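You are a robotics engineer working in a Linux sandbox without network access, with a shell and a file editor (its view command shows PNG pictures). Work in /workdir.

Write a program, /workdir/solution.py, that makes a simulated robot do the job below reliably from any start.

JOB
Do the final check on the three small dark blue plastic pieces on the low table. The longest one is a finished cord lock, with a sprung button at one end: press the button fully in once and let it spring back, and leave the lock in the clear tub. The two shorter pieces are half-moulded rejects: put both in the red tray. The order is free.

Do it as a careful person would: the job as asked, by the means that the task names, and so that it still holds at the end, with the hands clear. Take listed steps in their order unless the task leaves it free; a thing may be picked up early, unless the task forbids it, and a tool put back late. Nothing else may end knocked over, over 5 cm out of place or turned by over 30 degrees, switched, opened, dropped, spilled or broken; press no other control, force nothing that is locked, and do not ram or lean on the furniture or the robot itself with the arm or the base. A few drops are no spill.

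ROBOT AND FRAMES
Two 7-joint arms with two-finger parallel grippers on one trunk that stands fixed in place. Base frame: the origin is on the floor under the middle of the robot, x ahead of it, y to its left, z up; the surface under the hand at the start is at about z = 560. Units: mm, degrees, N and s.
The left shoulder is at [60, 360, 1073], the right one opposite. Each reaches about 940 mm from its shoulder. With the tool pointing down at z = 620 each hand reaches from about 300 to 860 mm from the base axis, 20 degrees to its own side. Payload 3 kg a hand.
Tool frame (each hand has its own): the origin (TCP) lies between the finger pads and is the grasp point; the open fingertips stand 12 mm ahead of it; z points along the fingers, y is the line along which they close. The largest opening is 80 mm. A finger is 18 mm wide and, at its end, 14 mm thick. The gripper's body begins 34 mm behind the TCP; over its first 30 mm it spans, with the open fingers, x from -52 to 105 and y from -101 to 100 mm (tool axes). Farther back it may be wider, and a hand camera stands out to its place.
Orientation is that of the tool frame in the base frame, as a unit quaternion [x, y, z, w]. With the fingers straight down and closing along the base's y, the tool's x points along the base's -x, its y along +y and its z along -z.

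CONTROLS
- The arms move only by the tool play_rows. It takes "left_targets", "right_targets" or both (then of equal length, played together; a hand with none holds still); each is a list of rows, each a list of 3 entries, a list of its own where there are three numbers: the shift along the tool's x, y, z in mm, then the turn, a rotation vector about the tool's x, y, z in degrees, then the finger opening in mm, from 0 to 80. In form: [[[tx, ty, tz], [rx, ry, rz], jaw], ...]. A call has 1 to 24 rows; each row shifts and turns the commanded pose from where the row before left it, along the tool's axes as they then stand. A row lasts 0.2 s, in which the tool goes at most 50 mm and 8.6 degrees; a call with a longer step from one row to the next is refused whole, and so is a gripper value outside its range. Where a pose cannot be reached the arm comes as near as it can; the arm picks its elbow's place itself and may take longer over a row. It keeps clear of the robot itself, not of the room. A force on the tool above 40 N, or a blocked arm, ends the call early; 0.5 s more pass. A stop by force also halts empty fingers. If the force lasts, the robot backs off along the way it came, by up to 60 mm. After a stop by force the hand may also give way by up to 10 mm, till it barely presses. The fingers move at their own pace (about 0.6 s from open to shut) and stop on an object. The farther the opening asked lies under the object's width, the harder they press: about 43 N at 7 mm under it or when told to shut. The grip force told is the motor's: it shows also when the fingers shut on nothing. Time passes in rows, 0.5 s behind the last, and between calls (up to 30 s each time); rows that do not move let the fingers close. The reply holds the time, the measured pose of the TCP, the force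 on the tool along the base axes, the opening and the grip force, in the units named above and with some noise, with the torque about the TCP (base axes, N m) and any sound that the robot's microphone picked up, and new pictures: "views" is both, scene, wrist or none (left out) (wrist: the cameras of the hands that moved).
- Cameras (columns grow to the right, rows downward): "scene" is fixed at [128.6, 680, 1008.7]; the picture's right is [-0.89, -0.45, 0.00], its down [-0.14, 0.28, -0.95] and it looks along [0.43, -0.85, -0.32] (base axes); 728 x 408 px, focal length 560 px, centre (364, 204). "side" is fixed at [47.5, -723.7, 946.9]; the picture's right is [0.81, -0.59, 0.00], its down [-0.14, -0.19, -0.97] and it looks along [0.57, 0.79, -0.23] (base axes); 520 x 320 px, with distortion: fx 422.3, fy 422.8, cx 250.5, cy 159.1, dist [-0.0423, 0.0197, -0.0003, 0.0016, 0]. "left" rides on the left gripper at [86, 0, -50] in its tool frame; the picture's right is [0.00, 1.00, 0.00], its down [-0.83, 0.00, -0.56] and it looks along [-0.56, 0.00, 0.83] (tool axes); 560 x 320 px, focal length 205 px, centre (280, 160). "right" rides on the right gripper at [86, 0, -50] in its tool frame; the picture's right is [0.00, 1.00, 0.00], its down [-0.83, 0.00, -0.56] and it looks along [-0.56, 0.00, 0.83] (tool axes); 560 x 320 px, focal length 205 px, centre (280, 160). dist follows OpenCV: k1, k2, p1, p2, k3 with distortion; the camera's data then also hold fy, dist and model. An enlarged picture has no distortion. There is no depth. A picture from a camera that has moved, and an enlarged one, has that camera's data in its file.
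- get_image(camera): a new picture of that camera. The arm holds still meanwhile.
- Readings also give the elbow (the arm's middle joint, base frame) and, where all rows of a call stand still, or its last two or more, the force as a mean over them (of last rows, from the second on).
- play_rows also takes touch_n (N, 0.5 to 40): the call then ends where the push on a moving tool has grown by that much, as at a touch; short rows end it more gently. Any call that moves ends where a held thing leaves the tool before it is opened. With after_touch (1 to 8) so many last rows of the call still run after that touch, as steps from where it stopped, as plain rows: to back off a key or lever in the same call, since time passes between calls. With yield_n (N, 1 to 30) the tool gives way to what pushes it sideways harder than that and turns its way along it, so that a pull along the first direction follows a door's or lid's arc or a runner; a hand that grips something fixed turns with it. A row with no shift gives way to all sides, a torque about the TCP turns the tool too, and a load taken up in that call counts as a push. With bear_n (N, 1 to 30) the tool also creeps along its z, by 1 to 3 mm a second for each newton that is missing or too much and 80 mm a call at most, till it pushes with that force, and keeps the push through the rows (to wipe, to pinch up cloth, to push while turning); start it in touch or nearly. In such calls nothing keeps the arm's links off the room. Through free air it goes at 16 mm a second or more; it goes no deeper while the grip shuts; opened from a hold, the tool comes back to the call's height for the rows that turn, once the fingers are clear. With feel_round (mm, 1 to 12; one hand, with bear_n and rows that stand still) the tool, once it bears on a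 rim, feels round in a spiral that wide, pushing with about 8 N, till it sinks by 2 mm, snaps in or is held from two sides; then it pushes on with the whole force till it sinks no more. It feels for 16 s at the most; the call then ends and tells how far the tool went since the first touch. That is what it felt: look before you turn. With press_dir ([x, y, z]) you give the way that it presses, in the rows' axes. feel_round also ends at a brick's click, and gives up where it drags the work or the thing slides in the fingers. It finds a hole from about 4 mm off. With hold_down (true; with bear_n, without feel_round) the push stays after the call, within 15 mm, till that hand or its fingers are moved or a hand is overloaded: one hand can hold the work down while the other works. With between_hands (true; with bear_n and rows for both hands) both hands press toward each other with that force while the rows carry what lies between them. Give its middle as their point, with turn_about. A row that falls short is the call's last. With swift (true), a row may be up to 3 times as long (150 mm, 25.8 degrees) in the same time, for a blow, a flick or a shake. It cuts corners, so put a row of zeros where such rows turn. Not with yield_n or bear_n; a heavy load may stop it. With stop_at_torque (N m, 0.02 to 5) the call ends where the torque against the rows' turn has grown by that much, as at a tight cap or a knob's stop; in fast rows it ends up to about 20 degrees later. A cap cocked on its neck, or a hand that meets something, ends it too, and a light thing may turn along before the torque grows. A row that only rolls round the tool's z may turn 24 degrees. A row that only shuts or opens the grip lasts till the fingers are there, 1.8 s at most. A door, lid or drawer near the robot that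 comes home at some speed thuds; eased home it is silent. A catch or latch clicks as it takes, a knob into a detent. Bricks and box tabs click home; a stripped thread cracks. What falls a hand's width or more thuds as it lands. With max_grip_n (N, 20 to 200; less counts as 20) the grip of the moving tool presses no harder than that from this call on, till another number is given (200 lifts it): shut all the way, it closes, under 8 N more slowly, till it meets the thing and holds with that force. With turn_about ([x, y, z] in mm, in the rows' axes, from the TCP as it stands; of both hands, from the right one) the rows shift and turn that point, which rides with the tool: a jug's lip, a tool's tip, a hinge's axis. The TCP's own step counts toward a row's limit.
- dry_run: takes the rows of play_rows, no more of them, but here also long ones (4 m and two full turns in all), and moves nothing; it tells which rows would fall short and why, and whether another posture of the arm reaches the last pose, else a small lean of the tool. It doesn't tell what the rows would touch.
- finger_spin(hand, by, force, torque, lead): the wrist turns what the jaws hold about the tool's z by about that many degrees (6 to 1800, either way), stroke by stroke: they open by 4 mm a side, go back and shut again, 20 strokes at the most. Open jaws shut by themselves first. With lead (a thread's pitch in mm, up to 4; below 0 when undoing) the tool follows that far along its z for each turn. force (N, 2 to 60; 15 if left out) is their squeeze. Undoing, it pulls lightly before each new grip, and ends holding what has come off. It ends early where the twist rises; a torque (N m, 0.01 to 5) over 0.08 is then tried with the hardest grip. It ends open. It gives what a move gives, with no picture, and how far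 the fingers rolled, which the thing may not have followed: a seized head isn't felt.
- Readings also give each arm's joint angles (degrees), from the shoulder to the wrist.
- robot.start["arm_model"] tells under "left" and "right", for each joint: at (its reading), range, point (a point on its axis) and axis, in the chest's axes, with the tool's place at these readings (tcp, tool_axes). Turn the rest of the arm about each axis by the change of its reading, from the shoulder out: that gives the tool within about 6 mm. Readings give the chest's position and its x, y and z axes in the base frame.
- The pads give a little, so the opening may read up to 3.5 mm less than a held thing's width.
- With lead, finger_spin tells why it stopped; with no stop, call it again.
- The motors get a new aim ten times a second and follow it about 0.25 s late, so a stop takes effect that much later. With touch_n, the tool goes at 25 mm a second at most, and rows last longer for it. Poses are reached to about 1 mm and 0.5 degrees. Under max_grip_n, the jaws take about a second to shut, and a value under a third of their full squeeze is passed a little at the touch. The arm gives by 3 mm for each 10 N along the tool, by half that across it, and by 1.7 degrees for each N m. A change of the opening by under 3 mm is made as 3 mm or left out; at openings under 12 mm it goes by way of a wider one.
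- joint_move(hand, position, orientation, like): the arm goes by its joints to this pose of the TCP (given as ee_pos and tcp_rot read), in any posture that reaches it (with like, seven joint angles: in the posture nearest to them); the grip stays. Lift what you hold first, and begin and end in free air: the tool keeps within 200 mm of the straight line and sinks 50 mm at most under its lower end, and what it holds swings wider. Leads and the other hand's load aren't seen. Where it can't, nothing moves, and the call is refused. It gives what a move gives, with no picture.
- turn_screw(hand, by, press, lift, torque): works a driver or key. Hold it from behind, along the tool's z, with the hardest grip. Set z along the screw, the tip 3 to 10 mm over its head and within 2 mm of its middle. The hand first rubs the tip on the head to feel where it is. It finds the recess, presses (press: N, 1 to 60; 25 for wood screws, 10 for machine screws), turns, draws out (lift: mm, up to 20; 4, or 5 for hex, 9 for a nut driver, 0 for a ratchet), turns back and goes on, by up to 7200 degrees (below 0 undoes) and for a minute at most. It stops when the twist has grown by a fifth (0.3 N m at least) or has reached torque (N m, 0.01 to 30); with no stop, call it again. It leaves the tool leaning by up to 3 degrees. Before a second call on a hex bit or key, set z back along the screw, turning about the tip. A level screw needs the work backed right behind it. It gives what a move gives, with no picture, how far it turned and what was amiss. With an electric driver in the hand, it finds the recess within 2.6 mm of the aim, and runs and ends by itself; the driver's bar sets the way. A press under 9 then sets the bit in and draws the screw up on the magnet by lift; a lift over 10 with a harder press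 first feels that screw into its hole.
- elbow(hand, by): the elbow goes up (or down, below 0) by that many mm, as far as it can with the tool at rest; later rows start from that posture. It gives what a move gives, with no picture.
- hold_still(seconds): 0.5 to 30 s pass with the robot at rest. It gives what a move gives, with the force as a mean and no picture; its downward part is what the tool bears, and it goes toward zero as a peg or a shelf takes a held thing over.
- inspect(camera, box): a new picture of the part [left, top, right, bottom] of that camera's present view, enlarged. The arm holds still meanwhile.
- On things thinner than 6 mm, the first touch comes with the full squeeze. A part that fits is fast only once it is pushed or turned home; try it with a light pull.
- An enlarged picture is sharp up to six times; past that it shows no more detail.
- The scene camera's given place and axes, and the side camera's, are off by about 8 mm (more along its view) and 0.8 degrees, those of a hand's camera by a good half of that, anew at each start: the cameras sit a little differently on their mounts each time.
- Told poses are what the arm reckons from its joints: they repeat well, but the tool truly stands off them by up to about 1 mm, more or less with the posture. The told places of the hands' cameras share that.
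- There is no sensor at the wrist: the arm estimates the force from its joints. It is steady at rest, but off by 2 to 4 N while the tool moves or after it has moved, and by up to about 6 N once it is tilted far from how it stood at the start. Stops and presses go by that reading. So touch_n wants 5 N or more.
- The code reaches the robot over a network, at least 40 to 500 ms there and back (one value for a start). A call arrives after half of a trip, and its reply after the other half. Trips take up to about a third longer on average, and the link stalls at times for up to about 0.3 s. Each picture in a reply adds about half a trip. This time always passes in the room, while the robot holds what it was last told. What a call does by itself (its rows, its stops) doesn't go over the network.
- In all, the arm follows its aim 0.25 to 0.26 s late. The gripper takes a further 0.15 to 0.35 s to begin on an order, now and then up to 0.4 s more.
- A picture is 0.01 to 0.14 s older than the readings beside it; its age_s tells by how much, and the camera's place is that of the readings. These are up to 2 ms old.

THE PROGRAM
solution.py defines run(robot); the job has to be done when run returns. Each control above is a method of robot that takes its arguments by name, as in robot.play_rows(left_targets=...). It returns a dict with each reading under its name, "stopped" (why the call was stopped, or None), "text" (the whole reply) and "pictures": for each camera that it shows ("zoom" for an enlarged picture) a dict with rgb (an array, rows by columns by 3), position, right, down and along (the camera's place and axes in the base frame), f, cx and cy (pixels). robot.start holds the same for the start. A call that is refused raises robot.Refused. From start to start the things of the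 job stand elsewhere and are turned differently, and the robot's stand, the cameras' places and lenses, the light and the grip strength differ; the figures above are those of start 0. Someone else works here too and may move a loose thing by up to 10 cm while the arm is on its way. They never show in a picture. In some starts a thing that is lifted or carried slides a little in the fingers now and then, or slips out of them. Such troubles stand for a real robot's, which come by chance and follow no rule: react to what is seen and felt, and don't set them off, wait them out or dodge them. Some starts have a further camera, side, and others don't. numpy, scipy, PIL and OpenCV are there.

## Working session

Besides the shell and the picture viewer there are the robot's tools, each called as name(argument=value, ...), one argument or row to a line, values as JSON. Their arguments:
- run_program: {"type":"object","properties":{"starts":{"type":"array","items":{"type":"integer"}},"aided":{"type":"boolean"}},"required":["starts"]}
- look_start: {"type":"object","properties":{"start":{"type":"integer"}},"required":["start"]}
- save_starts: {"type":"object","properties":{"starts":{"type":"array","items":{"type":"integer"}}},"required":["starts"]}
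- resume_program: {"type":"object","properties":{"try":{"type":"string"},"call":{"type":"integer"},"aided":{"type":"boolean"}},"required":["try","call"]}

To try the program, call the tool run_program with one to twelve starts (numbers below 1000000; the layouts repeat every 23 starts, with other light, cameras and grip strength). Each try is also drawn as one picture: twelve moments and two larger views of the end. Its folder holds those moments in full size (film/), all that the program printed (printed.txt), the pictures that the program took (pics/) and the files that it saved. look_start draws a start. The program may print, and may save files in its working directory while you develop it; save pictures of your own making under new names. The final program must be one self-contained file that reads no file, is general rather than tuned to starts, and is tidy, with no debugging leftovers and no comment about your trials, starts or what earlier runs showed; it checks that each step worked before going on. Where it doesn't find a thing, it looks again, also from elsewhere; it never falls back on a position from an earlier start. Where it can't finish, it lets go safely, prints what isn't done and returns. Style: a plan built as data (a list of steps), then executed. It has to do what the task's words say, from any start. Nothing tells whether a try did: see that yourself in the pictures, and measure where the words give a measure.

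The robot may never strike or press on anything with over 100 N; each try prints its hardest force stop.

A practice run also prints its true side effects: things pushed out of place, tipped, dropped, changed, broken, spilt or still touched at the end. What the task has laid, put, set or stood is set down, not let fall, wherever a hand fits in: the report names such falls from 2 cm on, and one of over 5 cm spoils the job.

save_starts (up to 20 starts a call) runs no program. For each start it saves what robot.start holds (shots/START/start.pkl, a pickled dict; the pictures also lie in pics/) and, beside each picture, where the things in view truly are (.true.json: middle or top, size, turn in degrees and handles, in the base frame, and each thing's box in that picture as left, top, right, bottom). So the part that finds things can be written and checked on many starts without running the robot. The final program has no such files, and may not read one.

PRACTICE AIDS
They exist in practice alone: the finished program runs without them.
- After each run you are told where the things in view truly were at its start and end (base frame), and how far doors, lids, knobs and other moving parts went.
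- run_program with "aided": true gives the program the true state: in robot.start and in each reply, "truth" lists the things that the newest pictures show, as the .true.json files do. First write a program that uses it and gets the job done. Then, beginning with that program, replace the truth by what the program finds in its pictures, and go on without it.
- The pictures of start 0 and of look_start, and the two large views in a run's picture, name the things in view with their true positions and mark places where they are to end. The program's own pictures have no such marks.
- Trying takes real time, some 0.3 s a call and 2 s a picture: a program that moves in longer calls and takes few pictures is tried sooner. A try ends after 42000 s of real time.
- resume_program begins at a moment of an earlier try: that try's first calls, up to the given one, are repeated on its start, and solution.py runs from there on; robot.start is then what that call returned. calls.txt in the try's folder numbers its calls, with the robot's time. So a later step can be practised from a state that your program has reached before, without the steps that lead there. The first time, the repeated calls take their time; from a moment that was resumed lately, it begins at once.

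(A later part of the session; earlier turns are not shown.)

```bash
cd /workdir && sed -n 330,680p main.py
```

```text
        mm_per_pixel = np.linalg.norm(view.pos - at_height(flat[0], floor)) / view.f
        fit = min((least_squares(lambda rod: (view.extent(rod_points(*rod, floor)) - seen) * mm_per_pixel,
                                 [*flat.mean(0), heading(directions[:, 1]) + turn, np.clip(length, 11, 35), 8, 8],
                                 bounds=([-np.inf] * 3 + [10, 4, 4], [np.inf] * 3 + [40, 11, 11]), max_nfev=25)
                   for turn in (0, 60, 120)), key=lambda result: result.cost)
        if np.sqrt(np.mean(fit.fun ** 2)) < 1.2:
            pieces.append(Piece(fit.x[:2], fit.x[2], fit.x[3], max(fit.x[4:]), floor))
    return pieces


class Scene:
    """What is known of the table and of the things on it."""

    def __init__(self):
        self.table = TABLE_HEIGHT
        self.containers = {}
        self.pieces = []
        self.clutter = None

    def note_containers(self, view, aimed_at=None):
        """Take over what the picture shows; from a passing glance only what is new or has moved."""
        seen = []
        for name, find in (("tub", find_tub), ("tray", find_tray)):
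            pose, known = find(view, self.table), self.containers.get(name)
            if pose is not None:
                seen.append(name)
                if known is not None and np.linalg.norm(pose[:2] - known[:2]) > 20:
                    self.forget(name)
                if name == aimed_at or name not in self.containers:
                    self.containers[name] = pose
        return seen

    def forget_contents(self, container):
        self.pieces = [piece for piece in self.pieces if self.container_at(piece.xy) != container]

    def forget(self, container):
        self.forget_contents(container)
        self.containers.pop(container, None)

    def forget_piece(self, piece):
        self.pieces = [other for other in self.pieces if np.linalg.norm(other.xy - piece.xy) > 8]

    def note_piece(self, piece):
        self.forget_piece(piece)
        self.pieces.append(piece)

    def note_clutter(self, view, piece):
        """Whatever is neither wood nor the piece itself, close around the piece."""
        mask = ndimage.binary_opening(~view.wood & ~view.red & view.free)
        flat = view.on_plane(pixels_of(mask)[::3], self.table + 5)
        local = np.abs((flat - piece.xy) @ plane_axes(piece.yaw).T)
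        near = flat[(local.max(1) < 90) & np.any(local > [piece.length / 2 + 5, piece.width / 2 + 5], 1)]
        self.clutter = cKDTree(near) if len(near) else None

    def in_tray_frame(self, xy):
        tray = self.containers["tray"]
        return np.abs((xy - tray[:2]) @ plane_axes(tray[2]).T)

    def container_at(self, xy):
        if "tub" in self.containers and np.linalg.norm(xy - self.containers["tub"][:2]) < TUB_FOOT + 4:
            return "tub"
        if "tray" in self.containers and np.all(self.in_tray_frame(xy) < TRAY_INSIDE + 2):
            return "tray"
        return None

    def floor_at(self, xy):
        return self.table + (FLOOR_THICKNESS if self.container_at(xy) else 0.0)

    def at_home(self, kind):
        return [p for p in self.pieces if p.kind == kind and self.container_at(p.xy) == HOME[kind]]

    def loose(self, kind):
        """The pieces still to be brought home; the tub is too deep for the fingers to take any out."""
        return [p for p in self.pieces if p.kind == kind and self.container_at(p.xy) not in (HOME[kind], "tub")]

    def clearance(self, points, headroom=3.0):
        """The least sideways distance from the points to anything that stands as high as they are."""
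        xy, height = points[:, :2], points[:, 2] - self.table - headroom
        room = [100.0 if points[:, 2].min() > self.table - 1.5 else 0.0]
        if "tub" in self.containers:
            low = height < TUB_HEIGHT
            radius = np.linalg.norm(xy[low] - self.containers["tub"][:2], axis=1)
            wall = np.interp(height[low], [0, TUB_HEIGHT], [TUB_FOOT, TUB_RIM - 4])
            room.extend(np.maximum(wall - radius, radius - TUB_RIM - 2))
        if "tray" in self.containers:
            local = self.in_tray_frame(xy[height < TRAY_HEIGHT])
            room.extend(np.maximum((TRAY_INSIDE - local).min(1), (local - TRAY_RIM).max(1)))
        for piece in self.pieces:
            low = height < piece.floor + piece.width - self.table
            room.extend(np.maximum(np.linalg.norm(xy[low] - piece.xy, axis=1) - piece.length / 2, 2.5))
        if self.clutter is not None:
            room.extend(np.maximum(self.clutter.query(xy[height < CLUTTER_HEIGHT])[0], 2.5))
        return min(room)


# ---------------------------------------------------------------- moving

class Arm:
    """One arm with its gripper and camera."""

    def __init__(self, robot, side):
        self.robot, self.side, self.readings = robot, side, robot.start
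        self.sign = 1.0 if side == "left" else -1.0
        shoulder = robot.start["arm_model"][side]["point"][0]
        self.shoulder = robot.start["chest position"] + np.array(shoulder) @ np.array(robot.start["chest axes"])
        self.jaw = WIDE_OPEN
        self.camera_shift, self.calibrated = np.zeros(3), False
        self.load, self.safe_place = None, None

    @property
    def position(self):
        return np.array(self.readings[self.side + "_ee_pos"], float)

    @property
    def rotation(self):
        return Rotation.from_quat(self.readings[self.side + "_tcp_rot"])

    @property
    def gap(self):
        return float(self.readings[self.side + "_finger_gap"])

    @property
    def pose(self):
        _, closing, pointing = self.rotation.as_matrix().T
        yaw = self.wrap(heading(closing) - 90)
        return np.array([*self.position, yaw, np.degrees(np.arctan2(pointing[:2] @ unit(yaw), -pointing[2]))])

    def wrap(self, yaw):
        """The same yaw, counted within the wrist's range."""
        middle = -75 * self.sign
        return (yaw - middle + 180) % 360 - 180 + middle

    def own_side(self, place):
        return np.array([place[0], place[1] * self.sign, place[2], 0.0, 0.0])

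    def bearing(self, xy):
        return heading(xy[..., :2] - self.shoulder[:2])

    def distance(self, xy):
        return float(np.linalg.norm(xy[:2] - self.shoulder[:2]))

    def reaches(self, poses):
        pointing = rotation(poses).apply([0, 0, 1])
        wrist = poses[:, :3] - WRIST_BACK * pointing - self.shoulder
        axial = (wrist * pointing).sum(1)
        radial = np.linalg.norm(wrist - axial[:, None] * pointing, axis=1) - WRIST_SIDE
        twist = (self.bearing(poses) - poses[:, 3]) * self.sign
        return (np.hypot(axial, radial) < ARM_SPAN) & (twist > -95) & (twist < 190)

    def rows_through(self, poses):
        position, turn, rows = self.position, self.rotation, []
        for pose in poses:
            back = turn.inv()
            rows.append([back.apply(pose[:3] - position).tolist(),
                         (back * rotation(pose)).as_rotvec(degrees=True).tolist(), float(self.jaw)])
            position, turn = pose[:3], rotation(pose)
        return rows

    def can_go(self, poses):
        rows = self.rows_through([pose for a, b in zip([self.pose, *poses], poses) for pose in ((a + b) / 2, b)])
        return "fall short" not in self.robot.dry_run(**{self.side + "_targets": rows})["text"]

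    def play(self, rows, **options):
        for first in range(0, len(rows), 24):
            self.readings = self.robot.play_rows(**{self.side + "_targets": rows[first:first + 24]}, **options)
            if self.load is not None and self.gap < EMPTY_GAP:
                self.load = None
                raise Trouble("the piece slipped out of the fingers")
            if self.readings["stopped"]:
                return False
        return True

    def glide(self, pose, stride, **options):
        """Go straight to the pose, stride mm a row; False if the move was stopped."""
        start = self.pose
        turn = np.hypot(*(pose - start)[3:])
        count = int(max(np.linalg.norm((pose - start)[:3]) / stride, turn / 7.5)) + 1
        return self.play(self.rows_through(np.linspace(start, pose, count + 1)[1:]), **options)

    def move(self, pose, stride=40):
        for _ in range(2):
            if not self.glide(pose, stride):
                reason = self.readings["stopped"]
                self.set_jaw(self.jaw)
                raise Trouble(reason)
            if np.linalg.norm(self.position - pose[:3]) < 5 and np.abs(self.pose - pose)[3:].max() < 3:
                return
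        raise Trouble(f"the {self.side} hand did not get to where it was sent")

    def lower(self, pose, beyond=0.0):
        """Sink gently to the pose and up to beyond mm deeper; True if the hand touched something."""
        if not self.glide(with_height(pose, pose[2] + 6), 5, touch_n=8):
            return True
        return not self.glide(with_height(pose, pose[2] - beyond), 1, touch_n=6)

    def set_jaw(self, jaw):
        self.jaw = jaw
        self.play([[[0, 0, 0], [0, 0, 0], float(jaw)]] * 2)

    def let_go(self):
        self.load = None
        self.set_jaw(min(self.gap + 12, WIDE_OPEN))

    def look(self):
        return View(self.robot.get_image(camera=self.side)["pictures"][self.side], self)

    def enlarge(self, view, pixel, times):
        size = np.array(view.light.shape[::-1])
        part = np.round(size / times)
        corner = np.clip(np.round(pixel - part / 2), 0, size - part)
        box = [int(value) for value in (*corner, *(corner + part))]
        return View(self.robot.inspect(camera=self.side, box=box)["pictures"]["zoom"], self)

    def calibrate(self):
        """Find how the camera sits on its mount from where the open finger pads appear."""
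        self.jaw, views, whole = WIDE_OPEN, [], None
        for place in CALIBRATION_PLACES:
            self.move(self.own_side(place))
            whole = whole or self.look()
            views.append(self.enlarge(whole, whole.mid * [1, 1.5], 2))
            marks = find_pad_marks(views) if len(views) >= 3 else None
            if marks is not None:
                view = views[-1]
                rays = (marks - view.mid) / view.f
                seen = np.append(rays.mean(0), 1) * (self.gap - PAD_BULGE) / (rays[1, 0] - rays[0, 0])
                shift = view.axes @ (self.position + self.rotation.apply(PAD_MARK) - view.pos) - seen
                if np.linalg.norm(shift) < 30:
                    self.camera_shift, self.calibrated = shift, True
                    return
        raise Trouble(f"the {self.side} camera did not show its finger pads")


# ---------------------------------------------------------------- the job

class Job:
    """The actions that the plan's steps name, and what they are made of."""

    def __init__(self, robot):
        self.arms = [Arm(robot, "right"), Arm(robot, "left")]
        self.arm, self.parked = self.arms[0], set()
        self.scene = Scene()
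        self.searches, self.pressed_length = 0, None

    # Getting about.

    def above(self, pose):
        """The pose raised so far that the hand and its camera pass over everything."""
        return with_height(pose, self.scene.table + HOVER + max(pose[4], 0))

    def rise(self, arm):
        clear = self.above(arm.pose)
        if arm.position[2] < clear[2] - 3:
            arm.move(clear, stride=15)

    def make_safe(self):
        """Lift the working hand clear; what it still holds is first laid on the table."""
        arm = self.arm
        self.rise(arm)
        if arm.load is not None:
            arm.move(self.above(arm.safe_place), stride=25)
            arm.lower(arm.safe_place)
            arm.let_go()
            self.rise(arm)

    def park(self, arm):
        arm.jaw = WIDE_OPEN
        arm.move(arm.own_side(PARKED))
        self.parked.add(arm)

    def use(self, arm):
        """Work with this arm from now on, with the other one out of its way."""
        self.make_safe()
        for other in set(self.arms) - self.parked - {arm}:
            self.park(other)
        self.parked.discard(arm)
        self.arm = arm
        if not arm.calibrated:
            arm.calibrate()

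    # Looking.

    def scan(self, worth_a_look, aimed_at=None):
        """Note the containers and pieces that the hand's camera shows from where it is."""
        scene, view = self.scene, self.arm.look()
        seen = scene.note_containers(view, aimed_at)
        looked = []
        for spot in find_spots(view, scene):
            if len(looked) < 12 and worth_a_look(spot) and all(np.linalg.norm(spot - xy) > 20 for xy in looked):
                looked.append(spot)
                point = at_height(spot, scene.table + 5)
                times = np.clip(np.linalg.norm(point - view.pos) / 40, 3, 6)
                for piece in find_pieces(self.arm.enlarge(view, view.project(point), times), scene):
                    scene.note_piece(piece)
                    looked.append(piece.xy)
        return seen

    def scan_container(self, container):
        """Note the container and what lies in it; False if it is not in view."""
        return container in self.scan(lambda spot: self.scene.container_at(spot) == container, container)

    def search(self, found, what):
        """Look over the table with either hand till found() holds; each search begins at another place."""
        scene, places = self.scene, np.roll(SURVEY_PLACES, -self.searches, axis=0)
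        scene.pieces = []
        self.searches += 1
        for arm in sorted(self.arms, key=lambda arm: arm is not self.arm):
            self.use(arm)
            arm.jaw = WIDE_OPEN
            for place in places:
                arm.move(arm.own_side(place))
                self.scan(lambda _: len(scene.pieces) < PIECES or not found())
                if found():
                    return
        raise Trouble(f"could not find {what}")

    def locate(self, container):
        if container not in self.scene.containers:
            self.search(lambda: container in self.scene.containers, "the " + container)
        return self.scene.containers[container]

    def look_into(self, container):
        """Note afresh, from straight above, where the container stands and what lies in it."""
        scene = self.scene
        for height, aside in ((220, 0), (260, 40), (300, -40)):
            middle = self.locate(container)[:2]
            arm = min(self.arms, key=lambda arm: arm.distance(middle) - 60 * (arm is self.arm))
            self.use(arm)
            yaw = arm.bearing(middle)
            xy = arm.shoulder[:2] + [min(arm.distance(middle) + 20, 775), aside] @ plane_axes(yaw)
            arm.move(np.array([*xy, scene.table + height, yaw, 0.0]))
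            scene.forget_contents(container)
            if self.scan_container(container) and np.linalg.norm(scene.containers[container][:2] - middle) < 25:
                return
        scene.forget(container)
        raise Trouble(f"the {container} is not where it was")

    def next_piece(self, kind):
        """Take a loose piece off the scene's list, so that it is looked for anew if its handling fails."""
        scene = self.scene
        self.locate(HOME[kind])
        if not scene.loose(kind):
            self.search(lambda: scene.loose(kind), "a loose " + kind)
        piece, scene.clutter = scene.loose(kind)[0], None
        scene.pieces.remove(piece)
        return piece

    def measure(self, piece):
        """The piece as seen from close above."""
        scene, view = self.scene, self.arm.look()
        scene.note_containers(view)
        close = self.arm.enlarge(view, view.project(piece.middle), 3)
```

```bash
cd /workdir && sed -n 680,1100p main.py; cat dev_tail.py; cat dev_fault.py
```

```text
        close = self.arm.enlarge(view, view.project(piece.middle), 3)
        alike = [other for other in find_pieces(close, scene) if other.kind == piece.kind]
        if not alike:
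            raise Trouble(f"the {piece.kind} is not where it was")
        found = min(alike, key=lambda other: np.linalg.norm(other.xy - piece.xy))
        scene.forget_piece(found)
        scene.note_clutter(view, found)
        return found

    # Choosing poses.

    def best_option(self, arm, options, body):
        """Of rows [*pose, jaw, cost], the cheapest that the arm reaches with room to spare, or None."""
        options = options[arm.reaches(options)]
        best, least = None, np.inf
        for option in options[np.argsort(options[:, 6], kind="stable")]:
            if option[6] >= least:
                break
            room = self.scene.clearance(option[:3] + rotation(option).apply(body(option[5])))
            cost = option[6] + 0.15 * max(14 - room, 0) ** 2
            if room > 2 and cost < least:
                best, least = np.append(option[:6], cost), cost
        return best

    def choose(self, options, body):
        """The best (pose, jaw) for the working arm that a dry run bears out."""
        for _ in range(8):
            best = self.best_option(self.arm, options, body)
            if best is None:
                break
            if self.arm.can_go([self.above(best), best[:5]]):
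                return best[:5], best[5]
            options = options[np.abs(options[:, 3:5] - best[3:5]).max(1) > 1]
        raise Trouble("found no pose that the hand reaches and has room in")

    def grasp_options(self, arm, piece, end_to_end):
        """Ways to straddle the piece: square and centred if there is room, else askew, leaning or off centre."""
        if end_to_end:
            turns, offsets = [90], [0]
        else:
            turns, offsets = range(-30, 31, 15) if piece.kind == "lock" else range(-75, 91, 15), [0, -5, 5]
        turn, flip, lean, offset, play = grid(turns, [0, 180], range(-40, 41, 10), offsets, [20, 10]).T
        yaw = arm.wrap(piece.yaw + turn + flip)
        poses = np.column_stack([np.tile(piece.xy, (len(yaw), 1)), piece.floor + tip_depth(lean), yaw, lean])
        on_pad = np.clip(lean / 6 + offset, -6, 6)
        poses[:, :2] -= rotation(poses).apply(at_height(np.outer(on_pad, [1, 0]), FINGERTIP - 4))[:, :2]
        jaw = np.abs(unit(turn)) @ [piece.width, piece.length] + play
        skew = np.minimum(np.abs(turn), 105 - np.abs(turn))
        cost = (0.6 * (skew + 20 - play) + 0.4 * np.abs(lean) + 2 * np.abs(offset)
                + 0.02 * np.abs(yaw - arm.bearing(piece.xy)))
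        return np.column_stack([poses, jaw, cost])

    def release_options(self, arm, container, load, gap):
        """Poses in the container, as low as its floor and, under the gripper's body, its rim allow."""
        scene, place = self.scene, self.locate(container)
        half, rim = (np.full(2, TUB_FOOT), TUB_HEIGHT) if container == "tub" else (TRAY_INSIDE, TRAY_HEIGHT)
        steps = np.arange(-56, 57, 7)
        offsets = grid(steps[np.abs(steps) < half[0] - 10], steps[np.abs(steps) < half[1] - 10])
        xy = place[:2] + offsets @ plane_axes(place[2])
        awkward = 0.05 * np.linalg.norm(offsets, axis=1)
        for piece in scene.pieces:
            awkward += 0.2 * np.maximum(40 - np.linalg.norm(xy - piece.xy, axis=1), 0)
        options = []
        for turn, lean, extra in product((0, -20, 20, -45, 45, -90, 90), range(0, 31, 5), (0, 7, 14, 28)):
            turned = np.array([0, 0, 0, arm.bearing(place) + turn, lean])
            depth = max(tip_depth(lean), -rotation(turned).apply(load)[:, 2].min())
            resting = scene.table + FLOOR_THICKNESS + depth
            z = max(resting + 1.5, scene.table + rim + 3.5 - unit(lean) @ [PALM, -PALM_EDGE]) + extra
            cost = 0.2 * lean + (z - resting) + 0.02 * abs(turn) + awkward
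            options.append(np.column_stack([xy, np.tile([z, *turned[3:], gap + 12], (len(xy), 1)), cost]))
        return np.vstack(options)

    def best_grasp(self, arm, piece, end_to_end):
        return self.best_option(arm, self.grasp_options(arm, piece, end_to_end), hand_points)

    def best_arm(self, piece, end_to_end):
        """The arm that is best placed both to take the piece and to bring it home."""
        load = grid([-piece.length / 2, piece.length / 2], [0], [FINGERTIP + 1])

        def cost(arm):
            grasp = self.best_grasp(arm, piece, end_to_end)
            release = self.best_option(arm, self.release_options(arm, HOME[piece.kind], load, piece.width), hand_points)
            return sum(penalty if best is None else best[6] for best, penalty in ((grasp, 1000), (release, 200)))

        return min(self.arms, key=lambda arm: cost(arm) - 2 * (arm is self.arm))

    # Handling.

    def hover_over(self, piece, end_to_end=False):
        """Bring the open fingers over the piece; return it as it now lies and the pose that straddles it."""
        self.use(self.best_arm(piece, end_to_end))
        arm, moved = self.arm, np.inf
        for _ in range(5):
            pose, arm.jaw = self.choose(self.grasp_options(arm, piece, end_to_end), hand_points)
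            arm.move(self.above(pose))
            if moved < 8:
                return piece, pose
            before, piece = piece, self.measure(piece)
            moved = np.linalg.norm(piece.xy - before.xy)
        raise Trouble(f"the {piece.kind} does not lie still")

    def straddle(self, piece, end_to_end=False):
        """Bring the open fingers down around the piece, just off the table; return it as it now lies."""
        piece, pose = self.hover_over(piece, end_to_end)
        touched = self.arm.lower(pose, beyond=12)
        error = self.arm.position[2] - pose[2]
        if not touched or error > 3.5:
            raise Trouble("the fingertips did not come down on the table")
        self.scene.table += error
        self.arm.move(with_height(pose, self.arm.position[2] + 1), stride=5)
        return piece

    def pick_up(self, piece):
        piece, arm = self.straddle(piece), self.arm
        arm.set_jaw(0)
        if not EMPTY_GAP < arm.gap < LONGEST_REJECT:
            arm.let_go()
            raise Trouble(f"the fingers did not close on the {piece.kind}")
        rod = rod_points(*piece.xy, piece.yaw, piece.length, piece.width, piece.width, piece.floor)
        arm.load, arm.safe_place = arm.rotation.inv().apply(rod[::3] - arm.position), arm.pose

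    def bring_into_the_open(self, piece):
        """Move the piece to a bare part of the table, well away from the tub."""
        scene, tub = self.scene, self.locate("tub")[:2]
        self.arm.move(self.arm.own_side(SURVEY_PLACES[0]))
        view, patch = self.arm.look(), grid(range(-44, 45, 2), range(-44, 45, 2))
        bare = [xy for xy in grid(range(380, 541, 20), range(-120, 121, 20)) if np.linalg.norm(xy - tub) > 200
                and view.sample(view.wood & view.free, at_height([xy + patch], scene.table)).min() > 0.5]
        if not bare:
            raise Trouble("found no bare place on the table")
        self.pick_up(piece)
        self.arm.safe_place[:2] = min(bare, key=self.arm.distance)
        self.make_safe()

    def carry_to(self, goal):
        """Bring the held piece over the goal, as low as is clear, round the tub rather than over it."""
        arm, start = self.arm, self.arm.pose
        dangling = arm.load.mean(0) + [0, 0, np.ptp(arm.load, axis=0).max() / 2]
        body = np.vstack([hand_points(arm.gap), arm.load, dangling])
        sideways = np.array([*unit(heading(goal - start) + 90), 0, 0, 0])
        for height, swerve in product((58, 72, 86, 100, 130), (0, 50, -50, 100, -100)):
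            stops = [with_height(pose, max(self.scene.table + height, start[2]))
                     for pose in (start, (start + goal) / 2 + swerve * sideways, goal)]
            path = np.vstack([np.linspace(a, b, 25) for a, b in zip(stops, stops[1:])])
            if arm.reaches(path).all() and all(
                    self.scene.clearance(pose[:3] + rotation(pose).apply(body), headroom=5) > 15 for pose in path):
                for pose in stops:
                    arm.move(pose, stride=20)
                return
        raise Trouble("found no clear way for the piece")

    def set_down(self, container):
        """Carry the piece to the container, make sure that this still stands there, and let go low in it."""
        scene, arm, moved = self.scene, self.arm, np.inf
        for _ in range(6):
            planned_for = scene.containers[container]
            pose, _ = self.choose(self.release_options(arm, container, arm.load, arm.gap),
                                  lambda jaw: np.vstack([hand_points(jaw), arm.load]))
            self.carry_to(pose)
            if moved < 10:
                if not arm.lower(pose) or arm.position[2] < pose[2] + 5:
                    arm.let_go()
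                    self.rise(arm)
                    return
                self.rise(arm)
            self.sight(container)
            moved = np.linalg.norm(scene.containers[container][:2] - planned_for[:2])
        raise Trouble(f"could not get down into the {container}")

    def sight(self, container):
        """See the container anew with a piece in hand, from higher up if need be."""
        arm, pose = self.arm, self.arm.pose
        for height, back in ((None, 0), (HOVER + 20, 20), (220, 60)):
            if height:
                self.rise(arm)
                arm.move(with_height(pose, self.scene.table + height) - [*(back * unit(pose[3])), 0, 0, 0], 25)
            if self.scan_container(container):
                return
        self.scene.forget(container)
        raise Trouble(f"the {container} is not where it was")

    # The plan's actions.

    def find_all(self):
        scene = self.scene
        self.search(lambda: len(scene.containers) == 2 and scene.loose("lock") and len(scene.loose("reject")) >= 2,
                    "everything")

    def press(self):
        """Squeeze the lock end to end; the opening tells whether the button went fully in."""
        lock = self.next_piece("lock")
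        if all(self.best_grasp(arm, lock, end_to_end=True) is None for arm in self.arms):
            self.bring_into_the_open(lock)
            lock = self.next_piece("lock")
        lock, arm = self.straddle(lock, end_to_end=True), self.arm
        opening = arm.jaw
        arm.set_jaw(0)
        self.pressed_length = arm.gap
        arm.set_jaw(opening)
        if not BUTTON_STROKE - 1.5 < lock.length - self.pressed_length < BUTTON_STROKE + 5:
            raise Trouble("the button was not pressed home")
        self.scene.note_piece(lock)

    def check_button(self):
        lock, _ = self.hover_over(self.next_piece("lock"))
        if lock.length < self.pressed_length + BUTTON_STROKE / 2:
            raise Trouble("the lock is still as short as when it was squeezed")
        self.scene.note_piece(lock)

    def put(self, kind, count):
        """Bring pieces of that kind home till count of them are seen to lie there."""
        scene = self.scene
        if len(scene.at_home(kind)) < count and not scene.loose(kind):
            self.search(lambda: scene.loose(kind) or len(scene.at_home(kind)) >= count, "the " + kind)
        if len(scene.at_home(kind)) < count:
            self.pick_up(self.next_piece(kind))
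            self.set_down(HOME[kind])
            self.look_into(HOME[kind])
        if len(scene.at_home(kind)) < count:
            raise Trouble(f"the {kind} is not seen in the {HOME[kind]}")

    def recheck(self, kind, count):
        self.look_into(HOME[kind])
        self.put(kind, count)

    def withdraw(self):
        self.park(self.arm)


def run(robot):
    job, undone = Job(robot), []
    for step in PLAN:
        for _ in range(0 if step.needs in undone else step.attempts):
            try:
                job.make_safe()
                getattr(job, step.action)(*step.args)
                break
            except (Trouble, robot.Refused) as trouble:
                print(f"{step.title}: {trouble}")
        else:
            undone.append(step.title)
    print("Not done: " + "; ".join(undone) if undone else "The job is done.")


# ======== dev wrapper
import pickle as _pk, time as _time, functools as _ft, traceback as _tb
np.set_printoptions(linewidth=220, suppress=True, precision=1)
_LOG, _TXT, _ST = [], [], {"t": 0.0, "n": 0, "depth": 0, "pic": 0}
def _say(*a):
    _TXT.append("%6.1f #%3d " % (_ST["t"], _ST["n"]) + "  " * _ST["depth"] + " ".join(str(x) for x in a))
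def _fmt(x):
    if isinstance(x, Arm): return x.side
    if isinstance(x, Piece): return "P(%s yaw %.0f L %.1f w %.1f fl %.1f)" % (x.xy, x.yaw, x.length, x.width, x.floor)
    if isinstance(x, View): return "V"
    if isinstance(x, Scene): return "S"
    if isinstance(x, np.ndarray): return str(x) if x.size < 9 else "arr%s" % (x.shape,)
    if isinstance(x, (list, tuple)): return "[" + ", ".join(_fmt(y) for y in x) + "]"
    if isinstance(x, float): return "%.1f" % x
    if callable(x): return "fn"
    return str(x)
def _trace(owner, name, pre=True):
    f = getattr(owner, name) if owner else globals()[name]
    @_ft.wraps(f)
    def g(*a, **k):
        head = name + "(" + ", ".join(_fmt(x) for x in a[1 if owner and owner is not Arm else 0:]) + ")"
        if pre: _say(head); _ST["depth"] += 1
        try:
            r = f(*a, **k)
        except Exception as e:
            _say("!!", name, repr(e)); raise
        finally:
            if pre: _ST["depth"] -= 1
        if not pre: _say(head, "->", _fmt(r))
        elif r is not None: _say("->", _fmt(r))
        return r
    if owner: setattr(owner, name, g)
    else: globals()[name] = g
for _n in "bring_into_the_open search look_into measure hover_over check_button straddle pick_up carry_to set_down sight find_all press put recheck park".split():
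    if hasattr(Job, _n): _trace(Job, _n)
for _n in "choose best_arm".split(): _trace(Job, _n, False)
for _n in "move lower".split(): _trace(Arm, _n, False)
_trace(Arm, "calibrate")
for _n in "find_tub find_tray find_pieces find_spots".split(): _trace(None, _n, False)
_vinit = View.__init__
def _vi(self, picture, arm):
    _vinit(self, picture, arm)
    _LOG.append(dict(t=_ST["t"], n=_ST["n"], pic=picture, side=arm.side, position=arm.position, quat=arm.rotation.as_quat(), gap=arm.gap,
                     shift=arm.camera_shift.copy(), truth=_ST.get("truth"), calibrated=arm.calibrated, holding=arm.load is not None, kind=_ST.get("last")))
    _say("view", len(_LOG) - 1, arm.side, "f=%.0f" % self.f)
View.__init__ = _vi
class _Proxy:
    def __init__(s, r): s._r = r; s.start = r.start; s.Refused = r.Refused
    def __getattr__(s, n):
        f = getattr(s._r, n)
        def g(**k):
            r = f(**k); _ST["n"] += 1; _ST["last"] = n
            if r.get("time") is not None: _ST["t"] = r["time"]
            _ST["truth"] = r.get("truth")
            if n == "play_rows":
                h = "left" if "left_targets" in k else "right"; rows = k[h + "_targets"]
                if r["stopped"]: _say("STOP", r["stopped"], np.array(r[h + "_ee_pos"]), np.array(r[h + "_ft_force"]))
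                if not np.any([x[:2] for x in rows]): _say("jaw", rows[0][2], "-> gap", r[h + "_finger_gap"], "F", r[h + "_grip_force"])
                if r.get("sound") or "sound" in r["text"]: _say("SOUND", [l for l in r["text"].split("\n") if "sound" in l])
            if n == "dry_run" and "fall short" in r["text"]: _say("DRY", r["text"][:200].replace("\n", " "))
            return r
        return g
_run = run
def run(robot):
    t0 = _time.process_time()
    try:
        _run(_Proxy(robot))
    except Exception:
        _say(_tb.format_exc()); print(_tb.format_exc()[-600:])
    print("t=%.0f calls=%d pics=%d cpu=%.0f" % (_ST["t"], _ST["n"], len(_LOG), _time.process_time() - t0))
    open("dev.txt", "w").write("\n".join(_TXT) + "\n")
    _pk.dump(_LOG, open("views.pkl", "wb"))


# ======== dev fault injection (own faults, to exercise the recovery code)
_F = {}
def _note(*a): _say("FAULT", *a); print("FAULT", *a)
def _shift(rng, lo=30): return rng.uniform(lo, 100) * unit(rng.uniform(0, 360))
_find_all, _carry, _hover, _sight, _setdown = Job.find_all, Job.carry_to, Job.hover_over, Job.sight, Job.set_down
def find_all(self):
    _find_all(self); rng, sc = _F["rng"], self.scene
    if "awkward" in _F["kinds"]:
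        self.pick_up(self.next_piece("lock")); tub = sc.containers["tub"][:2]
        self.arm.safe_place[:2] = tub - rng.uniform(105, 135) * unit(rng.uniform(-25, 25)); _note("lock laid at", self.arm.safe_place[:2] - tub)
        self.make_safe(); _find_all(self)
    if "piece" in _F["kinds"]:
        p = sc.pieces[rng.integers(3)]; d = _shift(rng); p.xy = p.xy + d; _note("piece", p.kind, d)
    if "container" in _F["kinds"]:
        n = ["tub", "tray"][rng.integers(2)]; d = _shift(rng); sc.containers[n] = sc.containers[n] + [*d, 0]; _note(n, d)
def carry_to(self, goal):
    arm = self.arm
    if np.linalg.norm(goal[:2] - arm.position[:2]) > 60:
        _F["carry"] += 1
        if _F["carry"] in _F["slips"]:
            start, frac, move = arm.position[:2], _F["rng"].uniform(SLIP_FROM, 1), arm.move
            total = np.linalg.norm(goal[:2] - start)
            def m(pose, stride=40):
                a, b = (np.linalg.norm(x - start) / total for x in (arm.position[:2], pose[:2]))
                if b < frac: return move(pose, stride)
                move(arm.pose + (pose - arm.pose) * (frac - a) / (b - a), stride); _note("slip at", arm.position)
                arm.robot.play_rows(**{arm.side + "_targets": [[[0, 0, 0], [0, 0, 0], 22.0]]})
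                arm.set_jaw(0)
            arm.move = m
            try: return _carry(self, goal)
            finally: del arm.move
    return _carry(self, goal)
def hover_over(self, kind, end_to_end=False):
    piece, pose = _hover(self, kind, end_to_end); _F["hover"] += 1
    if _F["hover"] == _F["late"]:
        for _ in range(50):
            d = _shift(_F["rng"], 8) * _F["rng"].choice([0.3, 1]); q = pose + [*d, 0, 0, 0]
            if self.scene.clearance(q[:3] + rotation(q).apply(hand_points(self.arm.jaw))) > 5 and self.arm.reaches(q[None])[0]: break
        _note("late", piece.kind, end_to_end, d); piece.xy = piece.xy + d; pose = q; self.arm.move(self.above(pose))
    return piece, pose
def set_down(self, container):
    _F["down"] += 1
    if _F["down"] == _F["latebox"]:
        d = _F["rng"].uniform(40, 100) * unit(_F["rng"].uniform(110, 250)); _note("late", container, d)
        self.scene.containers[container] = self.scene.containers[container] + [*d, 0]; _F["blind"] = True
    return _setdown(self, container)
def sight(self, container):
    if not _F.pop("blind", False): _sight(self, container)
Job.find_all, Job.carry_to, Job.hover_over, Job.sight, Job.set_down = find_all, carry_to, hover_over, sight, set_down
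_run2 = run
def run(robot):
    rng = np.random.default_rng(int(abs(sum(robot.start["left_ee_pos"]) + sum(robot.start["right_ee_pos"])) * 10))
    kinds = list(rng.choice(KINDS, NK, replace=False))
    _F.update(rng=rng, kinds=kinds, carry=0, hover=0, down=0, slips=[int(rng.integers(1, 4))] if "slip" in kinds else [1, 3] if "slips" in kinds else [],
              late=rng.choice([1, 1, 3, 4, 5]) if "late" in kinds else -1, latebox=rng.integers(1, 4) if "latebox" in kinds else -1)
    _run2(robot)
```

```bash
cd /workdir && (cat main.py dev_tail.py dev_fault.py; echo; echo 'KINDS, NK, SLIP_FROM = ["slips","piece","container","late","latebox","awkward"], 2, 0.05') > solution.py && python -c "import ast;ast.parse(open('solution.py').read())" && ls runs | tail -3
```

```text
015_start900018
015_start900019
015_start900020
```

run_program(
  starts=[900013,900016,900021,900022,900023,900024,900025,900026],
  aided=true,
)

```text
start 900013: the program ran to its end; ended at 255 s after 191 calls; force stops 0; side effects: none; picture: runs/016_start900013/film.png
truly, at the start (base frame, mm): finished cord lock middle [493.0, -19.0, 565.0], turned 92.0 degrees; cord lock button middle [504.0, -19.0, 565.0], slid to -0.0 (shut 0.0, open 5.0); empty clear tub middle [766.0, 78.0, 591.0], turned -69.0 degrees; half-moulded barrel middle [471.0, 60.0, 565.0], turned 92.0 degrees; red parts tray middle [815.0, -165.0, 577.0], turned 63.0 degrees; half-moulded plunger middle [475.0, -100.0, 563.0], turned 92.0 degrees; parcel scale middle [632.0, 365.0, 575.0], turned 92.0 degrees; wing nut middle [593.0, -16.0, 570.0], turned 92.0 degrees; parcel scale tare button middle [771.0, 456.0, 591.0], slid to -0.0 (shut 0.0, open 2.0)
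truly, at the end (base frame, mm): finished cord lock middle [741.0, 84.0, 569.0], turned 68.0 degrees; cord lock button middle [752.0, 80.0, 569.0], slid to -0.0 (shut 0.0, open 5.0); empty clear tub middle [766.0, 78.0, 591.0], turned -69.0 degrees; half-moulded barrel middle [794.0, -199.0, 569.0], turned 151.0 degrees; red parts tray middle [815.0, -165.0, 577.0], turned 63.0 degrees; half-moulded plunger middle [798.0, -171.0, 568.0], turned 59.0 degrees; parcel scale middle [632.0, 365.0, 575.0], turned 92.0 degrees
truly, parts that move: cord lock button slides from 0 (shut) to 5 (open) mm: -0 at the start, -0 to 5 on the way, -0 at the end; parcel scale tare button slides from 0 (shut) to 2 (open) mm: -0 at the start, -0 to -0 on the way, -0 at the end
FAULT tub [-46.2  24.5]
FAULT slip at [602.9  42.9 660.1]
leave the cord lock in the tub: the piece slipped out of the fingers
FAULT slip at [695.7 -95.8 618.9]
put the first reject in the tray: the piece slipped out of the fingers
The job is done.
t=255 calls=191 pics=66 cpu=12

start 900016: the program ran to its end; ended at 164 s after 140 calls; force stops 0; side effects: none; picture: runs/016_start900016/film.png
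truly, at the start (base frame, mm): finished cord lock middle [461.0, 26.0, 565.0], turned 93.0 degrees; empty clear tub middle [714.0, 98.0, 591.0], turned -84.0 degrees; half-moulded barrel middle [436.0, 105.0, 565.0], turned 93.0 degrees; red parts tray middle [824.0, -93.0, 577.0], turned -51.0 degrees; parcel scale middle [589.0, 414.0, 575.0], turned 93.0 degrees; wing nut middle [561.0, 32.0, 570.0], turned 93.0 degrees; parcel scale tare button middle [726.0, 509.0, 591.0], slid to -0.0 (shut 0.0, open 2.0)
truly, at the end (base frame, mm): finished cord lock middle [750.0, 116.0, 569.0], turned 29.0 degrees; cord lock button middle [755.0, 106.0, 569.0], slid to -0.0 (shut 0.0, open 5.0); empty clear tub middle [714.0, 98.0, 591.0], turned -84.0 degrees; half-moulded barrel middle [814.0, -72.0, 569.0], turned 151.0 degrees; red parts tray middle [824.0, -93.0, 577.0], turned -51.0 degrees; parcel scale middle [589.0, 414.0, 575.0], turned 93.0 degrees
truly, parts that move: parcel scale tare button slides from 0 (shut) to 2 (open) mm: -0 at the start, -0 to -0 on the way, -0 at the end; cord lock button slides from 0 (shut) to 5 (open) mm: -0 at the start, -0 to 5 on the way, -0 at the end
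FAULT piece reject [-28.4   9.7]
FAULT slip at [656.6  86.  659.9]
leave the cord lock in the tub: the piece slipped out of the fingers
FAULT slip at [ 786.1 -100.6  617.3]
put the second reject in the tray: the piece slipped out of the fingers
The job is done.
t=164 calls=140 pics=57 cpu=6

start 900021: the program ran to its end; ended at 156 s after 137 calls; force stops 0; side effects: none; picture: runs/016_start900021/film.png
truly, at the start (base frame, mm): finished cord lock middle [496.0, 37.0, 565.0], turned 97.0 degrees; cord lock button middle [508.0, 38.0, 565.0], slid to -0.0 (shut 0.0, open 5.0); empty clear tub middle [734.0, 174.0, 591.0], turned 61.0 degrees; half-moulded barrel middle [467.0, 114.0, 565.0], turned 97.0 degrees; red parts tray middle [770.0, -85.0, 577.0], turned 93.0 degrees; half-moulded plunger middle [486.0, -45.0, 563.0], turned 97.0 degrees; parcel scale middle [601.0, 432.0, 575.0], turned 97.0 degrees; wing nut middle [596.0, 48.0, 570.0], turned 97.0 degrees; parcel scale tare button middle [732.0, 535.0, 591.0], slid to -0.0 (shut 0.0, open 2.0)
truly, at the end (base frame, mm): finished cord lock middle [703.0, 185.0, 569.0], turned 75.0 degrees; cord lock button middle [714.0, 182.0, 569.0], slid to -0.0 (shut 0.0, open 5.0); empty clear tub middle [734.0, 174.0, 591.0], turned 61.0 degrees; half-moulded barrel middle [758.0, -64.0, 569.0], turned 91.0 degrees; red parts tray middle [770.0, -85.0, 577.0], turned 93.0 degrees; half-moulded plunger middle [769.0, -87.0, 567.0], turned 23.0 degrees; parcel scale middle [601.0, 432.0, 575.0], turned 97.0 degrees
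truly, parts that move: cord lock button slides from 0 (shut) to 5 (open) mm: -0 at the start, -0 to 5 on the way, -0 at the end; parcel scale tare button slides from 0 (shut) to 2 (open) mm: -0 at the start, -0 to -0 on the way, -0 at the end
FAULT piece lock [46.8 12.8]
FAULT late reject False [-10.7   2.7]
The job is done.
t=156 calls=137 pics=42 cpu=10

start 900022: the program ran to its end; ended at 159 s after 134 calls; force stops 0; side effects: none; picture: runs/016_start900022/film.png
truly, at the start (base frame, mm): finished cord lock middle [505.0, 62.0, 565.0], turned 92.0 degrees; cord lock button middle [517.0, 62.0, 565.0], slid to -0.0 (shut 0.0, open 5.0); empty clear tub middle [577.0, 215.0, 591.0], turned 1.0 degrees; half-moulded barrel middle [483.0, 142.0, 565.0], turned 92.0 degrees; red parts tray middle [713.0, -123.0, 577.0], turned 176.0 degrees; parcel scale middle [645.0, 446.0, 575.0], turned 92.0 degrees; wing nut middle [605.0, 65.0, 570.0], turned 92.0 degrees; parcel scale tare button middle [785.0, 537.0, 591.0], slid to -0.0 (shut 0.0, open 2.0)
truly, at the end (base frame, mm): finished cord lock middle [559.0, 199.0, 569.0], turned 138.0 degrees; cord lock button middle [566.0, 208.0, 569.0], slid to -0.0 (shut 0.0, open 5.0); empty clear tub middle [577.0, 215.0, 591.0], turned 1.0 degrees; half-moulded barrel middle [708.0, -124.0, 569.0], turned 110.0 degrees; red parts tray middle [713.0, -123.0, 577.0], turned 176.0 degrees; half-moulded plunger middle [666.0, -118.0, 568.0], turned 94.0 degrees; parcel scale middle [645.0, 446.0, 575.0], turned 92.0 degrees; cord lock barrel middle [504.0, -877.0, 725.0], turned 4.0 degrees
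truly, parts that move: cord lock button slides from 0 (shut) to 5 (open) mm: -0 at the start, -0 to 5 on the way, -0 at the end; parcel scale tare button slides from 0 (shut) to 2 (open) mm: -0 at the start, -0 to -0 on the way, -0 at the end
FAULT piece reject [-52.7  56.2]
FAULT tray [-2.1 64.7]
The job is done.
t=159 calls=134 pics=41 cpu=6

start 900023: the program ran to its end; ended at 203 s after 163 calls; force stops 0; side effects: none; picture: runs/016_start900023/film.png
truly, at the start (base frame, mm): finished cord lock middle [468.0, 58.0, 565.0], turned 92.0 degrees; cord lock button middle [479.0, 58.0, 565.0], slid to -0.0 (shut 0.0, open 5.0); empty clear tub middle [626.0, 193.0, 591.0], turned 97.0 degrees; half-moulded barrel middle [446.0, 137.0, 565.0], turned 92.0 degrees; red parts tray middle [706.0, -131.0, 577.0], turned 32.0 degrees; half-moulded plunger middle [450.0, -23.0, 563.0], turned 92.0 degrees; parcel scale middle [608.0, 442.0, 575.0], turned 92.0 degrees; wing nut middle [568.0, 61.0, 570.0], turned 92.0 degrees; parcel scale tare button middle [747.0, 533.0, 591.0], slid to -0.0 (shut 0.0, open 2.0)
truly, at the end (base frame, mm): finished cord lock middle [600.0, 200.0, 569.0], turned 74.0 degrees; cord lock button middle [611.0, 197.0, 569.0], slid to -0.0 (shut 0.0, open 5.0); empty clear tub middle [626.0, 193.0, 591.0], turned 97.0 degrees; half-moulded barrel middle [709.0, -136.0, 569.0], turned 107.0 degrees; red parts tray middle [707.0, -130.0, 577.0], turned 32.0 degrees; half-moulded plunger middle [673.0, -152.0, 568.0], turned 109.0 degrees; parcel scale middle [608.0, 442.0, 575.0], turned 92.0 degrees
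truly, parts that move: cord lock button slides from 0 (shut) to 5 (open) mm: -0 at the start, -0 to 5 on the way, -0 at the end; parcel scale tare button slides from 0 (shut) to 2 (open) mm: -0 at the start, -0 to -0 on the way, -0 at the end
FAULT late tray [-14.5 -38.3]
FAULT late reject False [  3.  -20.4]
put the second reject in the tray: the fingertips did not come down on the table
The job is done.
t=203 calls=163 pics=52 cpu=6

start 900024: the program ran to its end; ended at 202 s after 144 calls; force stops 0; side effects: none; picture: runs/016_start900024/film.png
truly, at the start (base frame, mm): finished cord lock middle [453.0, 8.0, 565.0], turned 95.0 degrees; cord lock button middle [464.0, 9.0, 565.0], slid to -0.0 (shut 0.0, open 5.0); empty clear tub middle [693.0, 64.0, 591.0], turned -161.0 degrees; half-moulded barrel middle [426.0, 86.0, 565.0], turned 95.0 degrees; red parts tray middle [714.0, -137.0, 577.0], turned 52.0 degrees; parcel scale middle [572.0, 398.0, 575.0], turned 95.0 degrees; wing nut middle [552.0, 16.0, 570.0], turned 95.0 degrees; parcel scale tare button middle [707.0, 497.0, 591.0], slid to -0.0 (shut 0.0, open 2.0)
truly, at the end (base frame, mm): finished cord lock middle [678.0, 87.0, 569.0], turned 47.0 degrees; cord lock button middle [686.0, 79.0, 569.0], slid to -0.0 (shut 0.0, open 5.0); empty clear tub middle [693.0, 64.0, 591.0], turned -161.0 degrees; half-moulded barrel middle [712.0, -137.0, 569.0], turned 109.0 degrees; red parts tray middle [714.0, -137.0, 577.0], turned 52.0 degrees; half-moulded plunger middle [691.0, -165.0, 568.0], turned 132.0 degrees; parcel scale middle [572.0, 398.0, 575.0], turned 95.0 degrees
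truly, parts that move: cord lock button slides from 0 (shut) to 5 (open) mm: -0 at the start, -0 to 5 on the way, -0 at the end; parcel scale tare button slides from 0 (shut) to 2 (open) mm: -0 at the start, -0 to -0 on the way, -0 at the end
FAULT piece lock [-25.9  23. ]
FAULT tub [34.3 -0.7]
The job is done.
t=202 calls=144 pics=46 cpu=6

start 900025: the program ran to its end; ended at 223 s after 191 calls; force stops 0; side effects: none; picture: runs/016_start900025/film.png
truly, at the start (base frame, mm): finished cord lock middle [497.0, 68.0, 565.0], turned 96.0 degrees; cord lock button middle [508.0, 69.0, 565.0], slid to -0.0 (shut 0.0, open 5.0); empty clear tub middle [703.0, 224.0, 591.0], turned -61.0 degrees; half-moulded barrel middle [469.0, 145.0, 565.0], turned 96.0 degrees; red parts tray middle [675.0, -106.0, 577.0], turned -87.0 degrees; half-moulded plunger middle [485.0, -14.0, 563.0], turned 96.0 degrees; parcel scale middle [608.0, 461.0, 575.0], turned 96.0 degrees; parcel scale tare button middle [741.0, 562.0, 591.0], slid to -0.0 (shut 0.0, open 2.0); wing nut middle [597.0, 78.0, 570.0], turned 96.0 degrees
truly, at the end (base frame, mm): finished cord lock middle [674.0, 232.0, 569.0], turned 78.0 degrees; cord lock button middle [685.0, 230.0, 569.0], slid to -0.0 (shut 0.0, open 5.0); empty clear tub middle [703.0, 224.0, 591.0], turned -61.0 degrees; half-moulded barrel middle [674.0, -108.0, 569.0], turned 112.0 degrees; red parts tray middle [675.0, -106.0, 577.0], turned -87.0 degrees; half-moulded plunger middle [673.0, -74.0, 567.0], turned 22.0 degrees; parcel scale middle [608.0, 461.0, 575.0], turned 96.0 degrees
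truly, parts that move: cord lock button slides from 0 (shut) to 5 (open) mm: -0 at the start, -0 to 5 on the way, -0 at the end; parcel scale tare button slides from 0 (shut) to 2 (open) mm: -0 at the start, -0 to -0 on the way, -0 at the end
FAULT lock laid at [-115.6  -21. ]
FAULT piece reject [-53.8 -65.5]
The job is done.
t=223 calls=191 pics=67 cpu=10

start 900026: the program ran to its end; ended at 169 s after 152 calls; force stops 0; side effects: none; picture: runs/016_start900026/film.png
truly, at the start (base frame, mm): finished cord lock middle [504.0, 12.0, 565.0], turned 88.0 degrees; cord lock button middle [516.0, 12.0, 565.0], slid to -0.0 (shut 0.0, open 5.0); empty clear tub middle [704.0, 46.0, 591.0], turned 176.0 degrees; half-moulded barrel middle [487.0, 92.0, 565.0], turned 88.0 degrees; red parts tray middle [785.0, -141.0, 577.0], turned 2.0 degrees; parcel scale middle [665.0, 387.0, 575.0], turned 88.0 degrees; wing nut middle [604.0, 9.0, 570.0], turned 88.0 degrees; parcel scale tare button middle [810.0, 471.0, 591.0], slid to -0.0 (shut 0.0, open 2.0)
truly, at the end (base frame, mm): finished cord lock middle [684.0, 67.0, 569.0], turned 44.0 degrees; cord lock button middle [691.0, 59.0, 569.0], slid to -0.0 (shut 0.0, open 5.0); empty clear tub middle [704.0, 46.0, 591.0], turned 176.0 degrees; half-moulded barrel middle [798.0, -158.0, 569.0], turned -102.0 degrees; red parts tray middle [785.0, -141.0, 577.0], turned 2.0 degrees; parcel scale middle [665.0, 387.0, 575.0], turned 88.0 degrees
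truly, parts that move: cord lock button slides from 0 (shut) to 5 (open) mm: -0 at the start, -0 to 5 on the way, -0 at the end; parcel scale tare button slides from 0 (shut) to 2 (open) mm: -0 at the start, -0 to -0 on the way, -0 at the end
FAULT piece reject [71.   9.1]
FAULT tub [94.  1.]
put the second reject in the tray: the reject is not where it was
The job is done.
t=169 calls=152 pics=54 cpu=10
```

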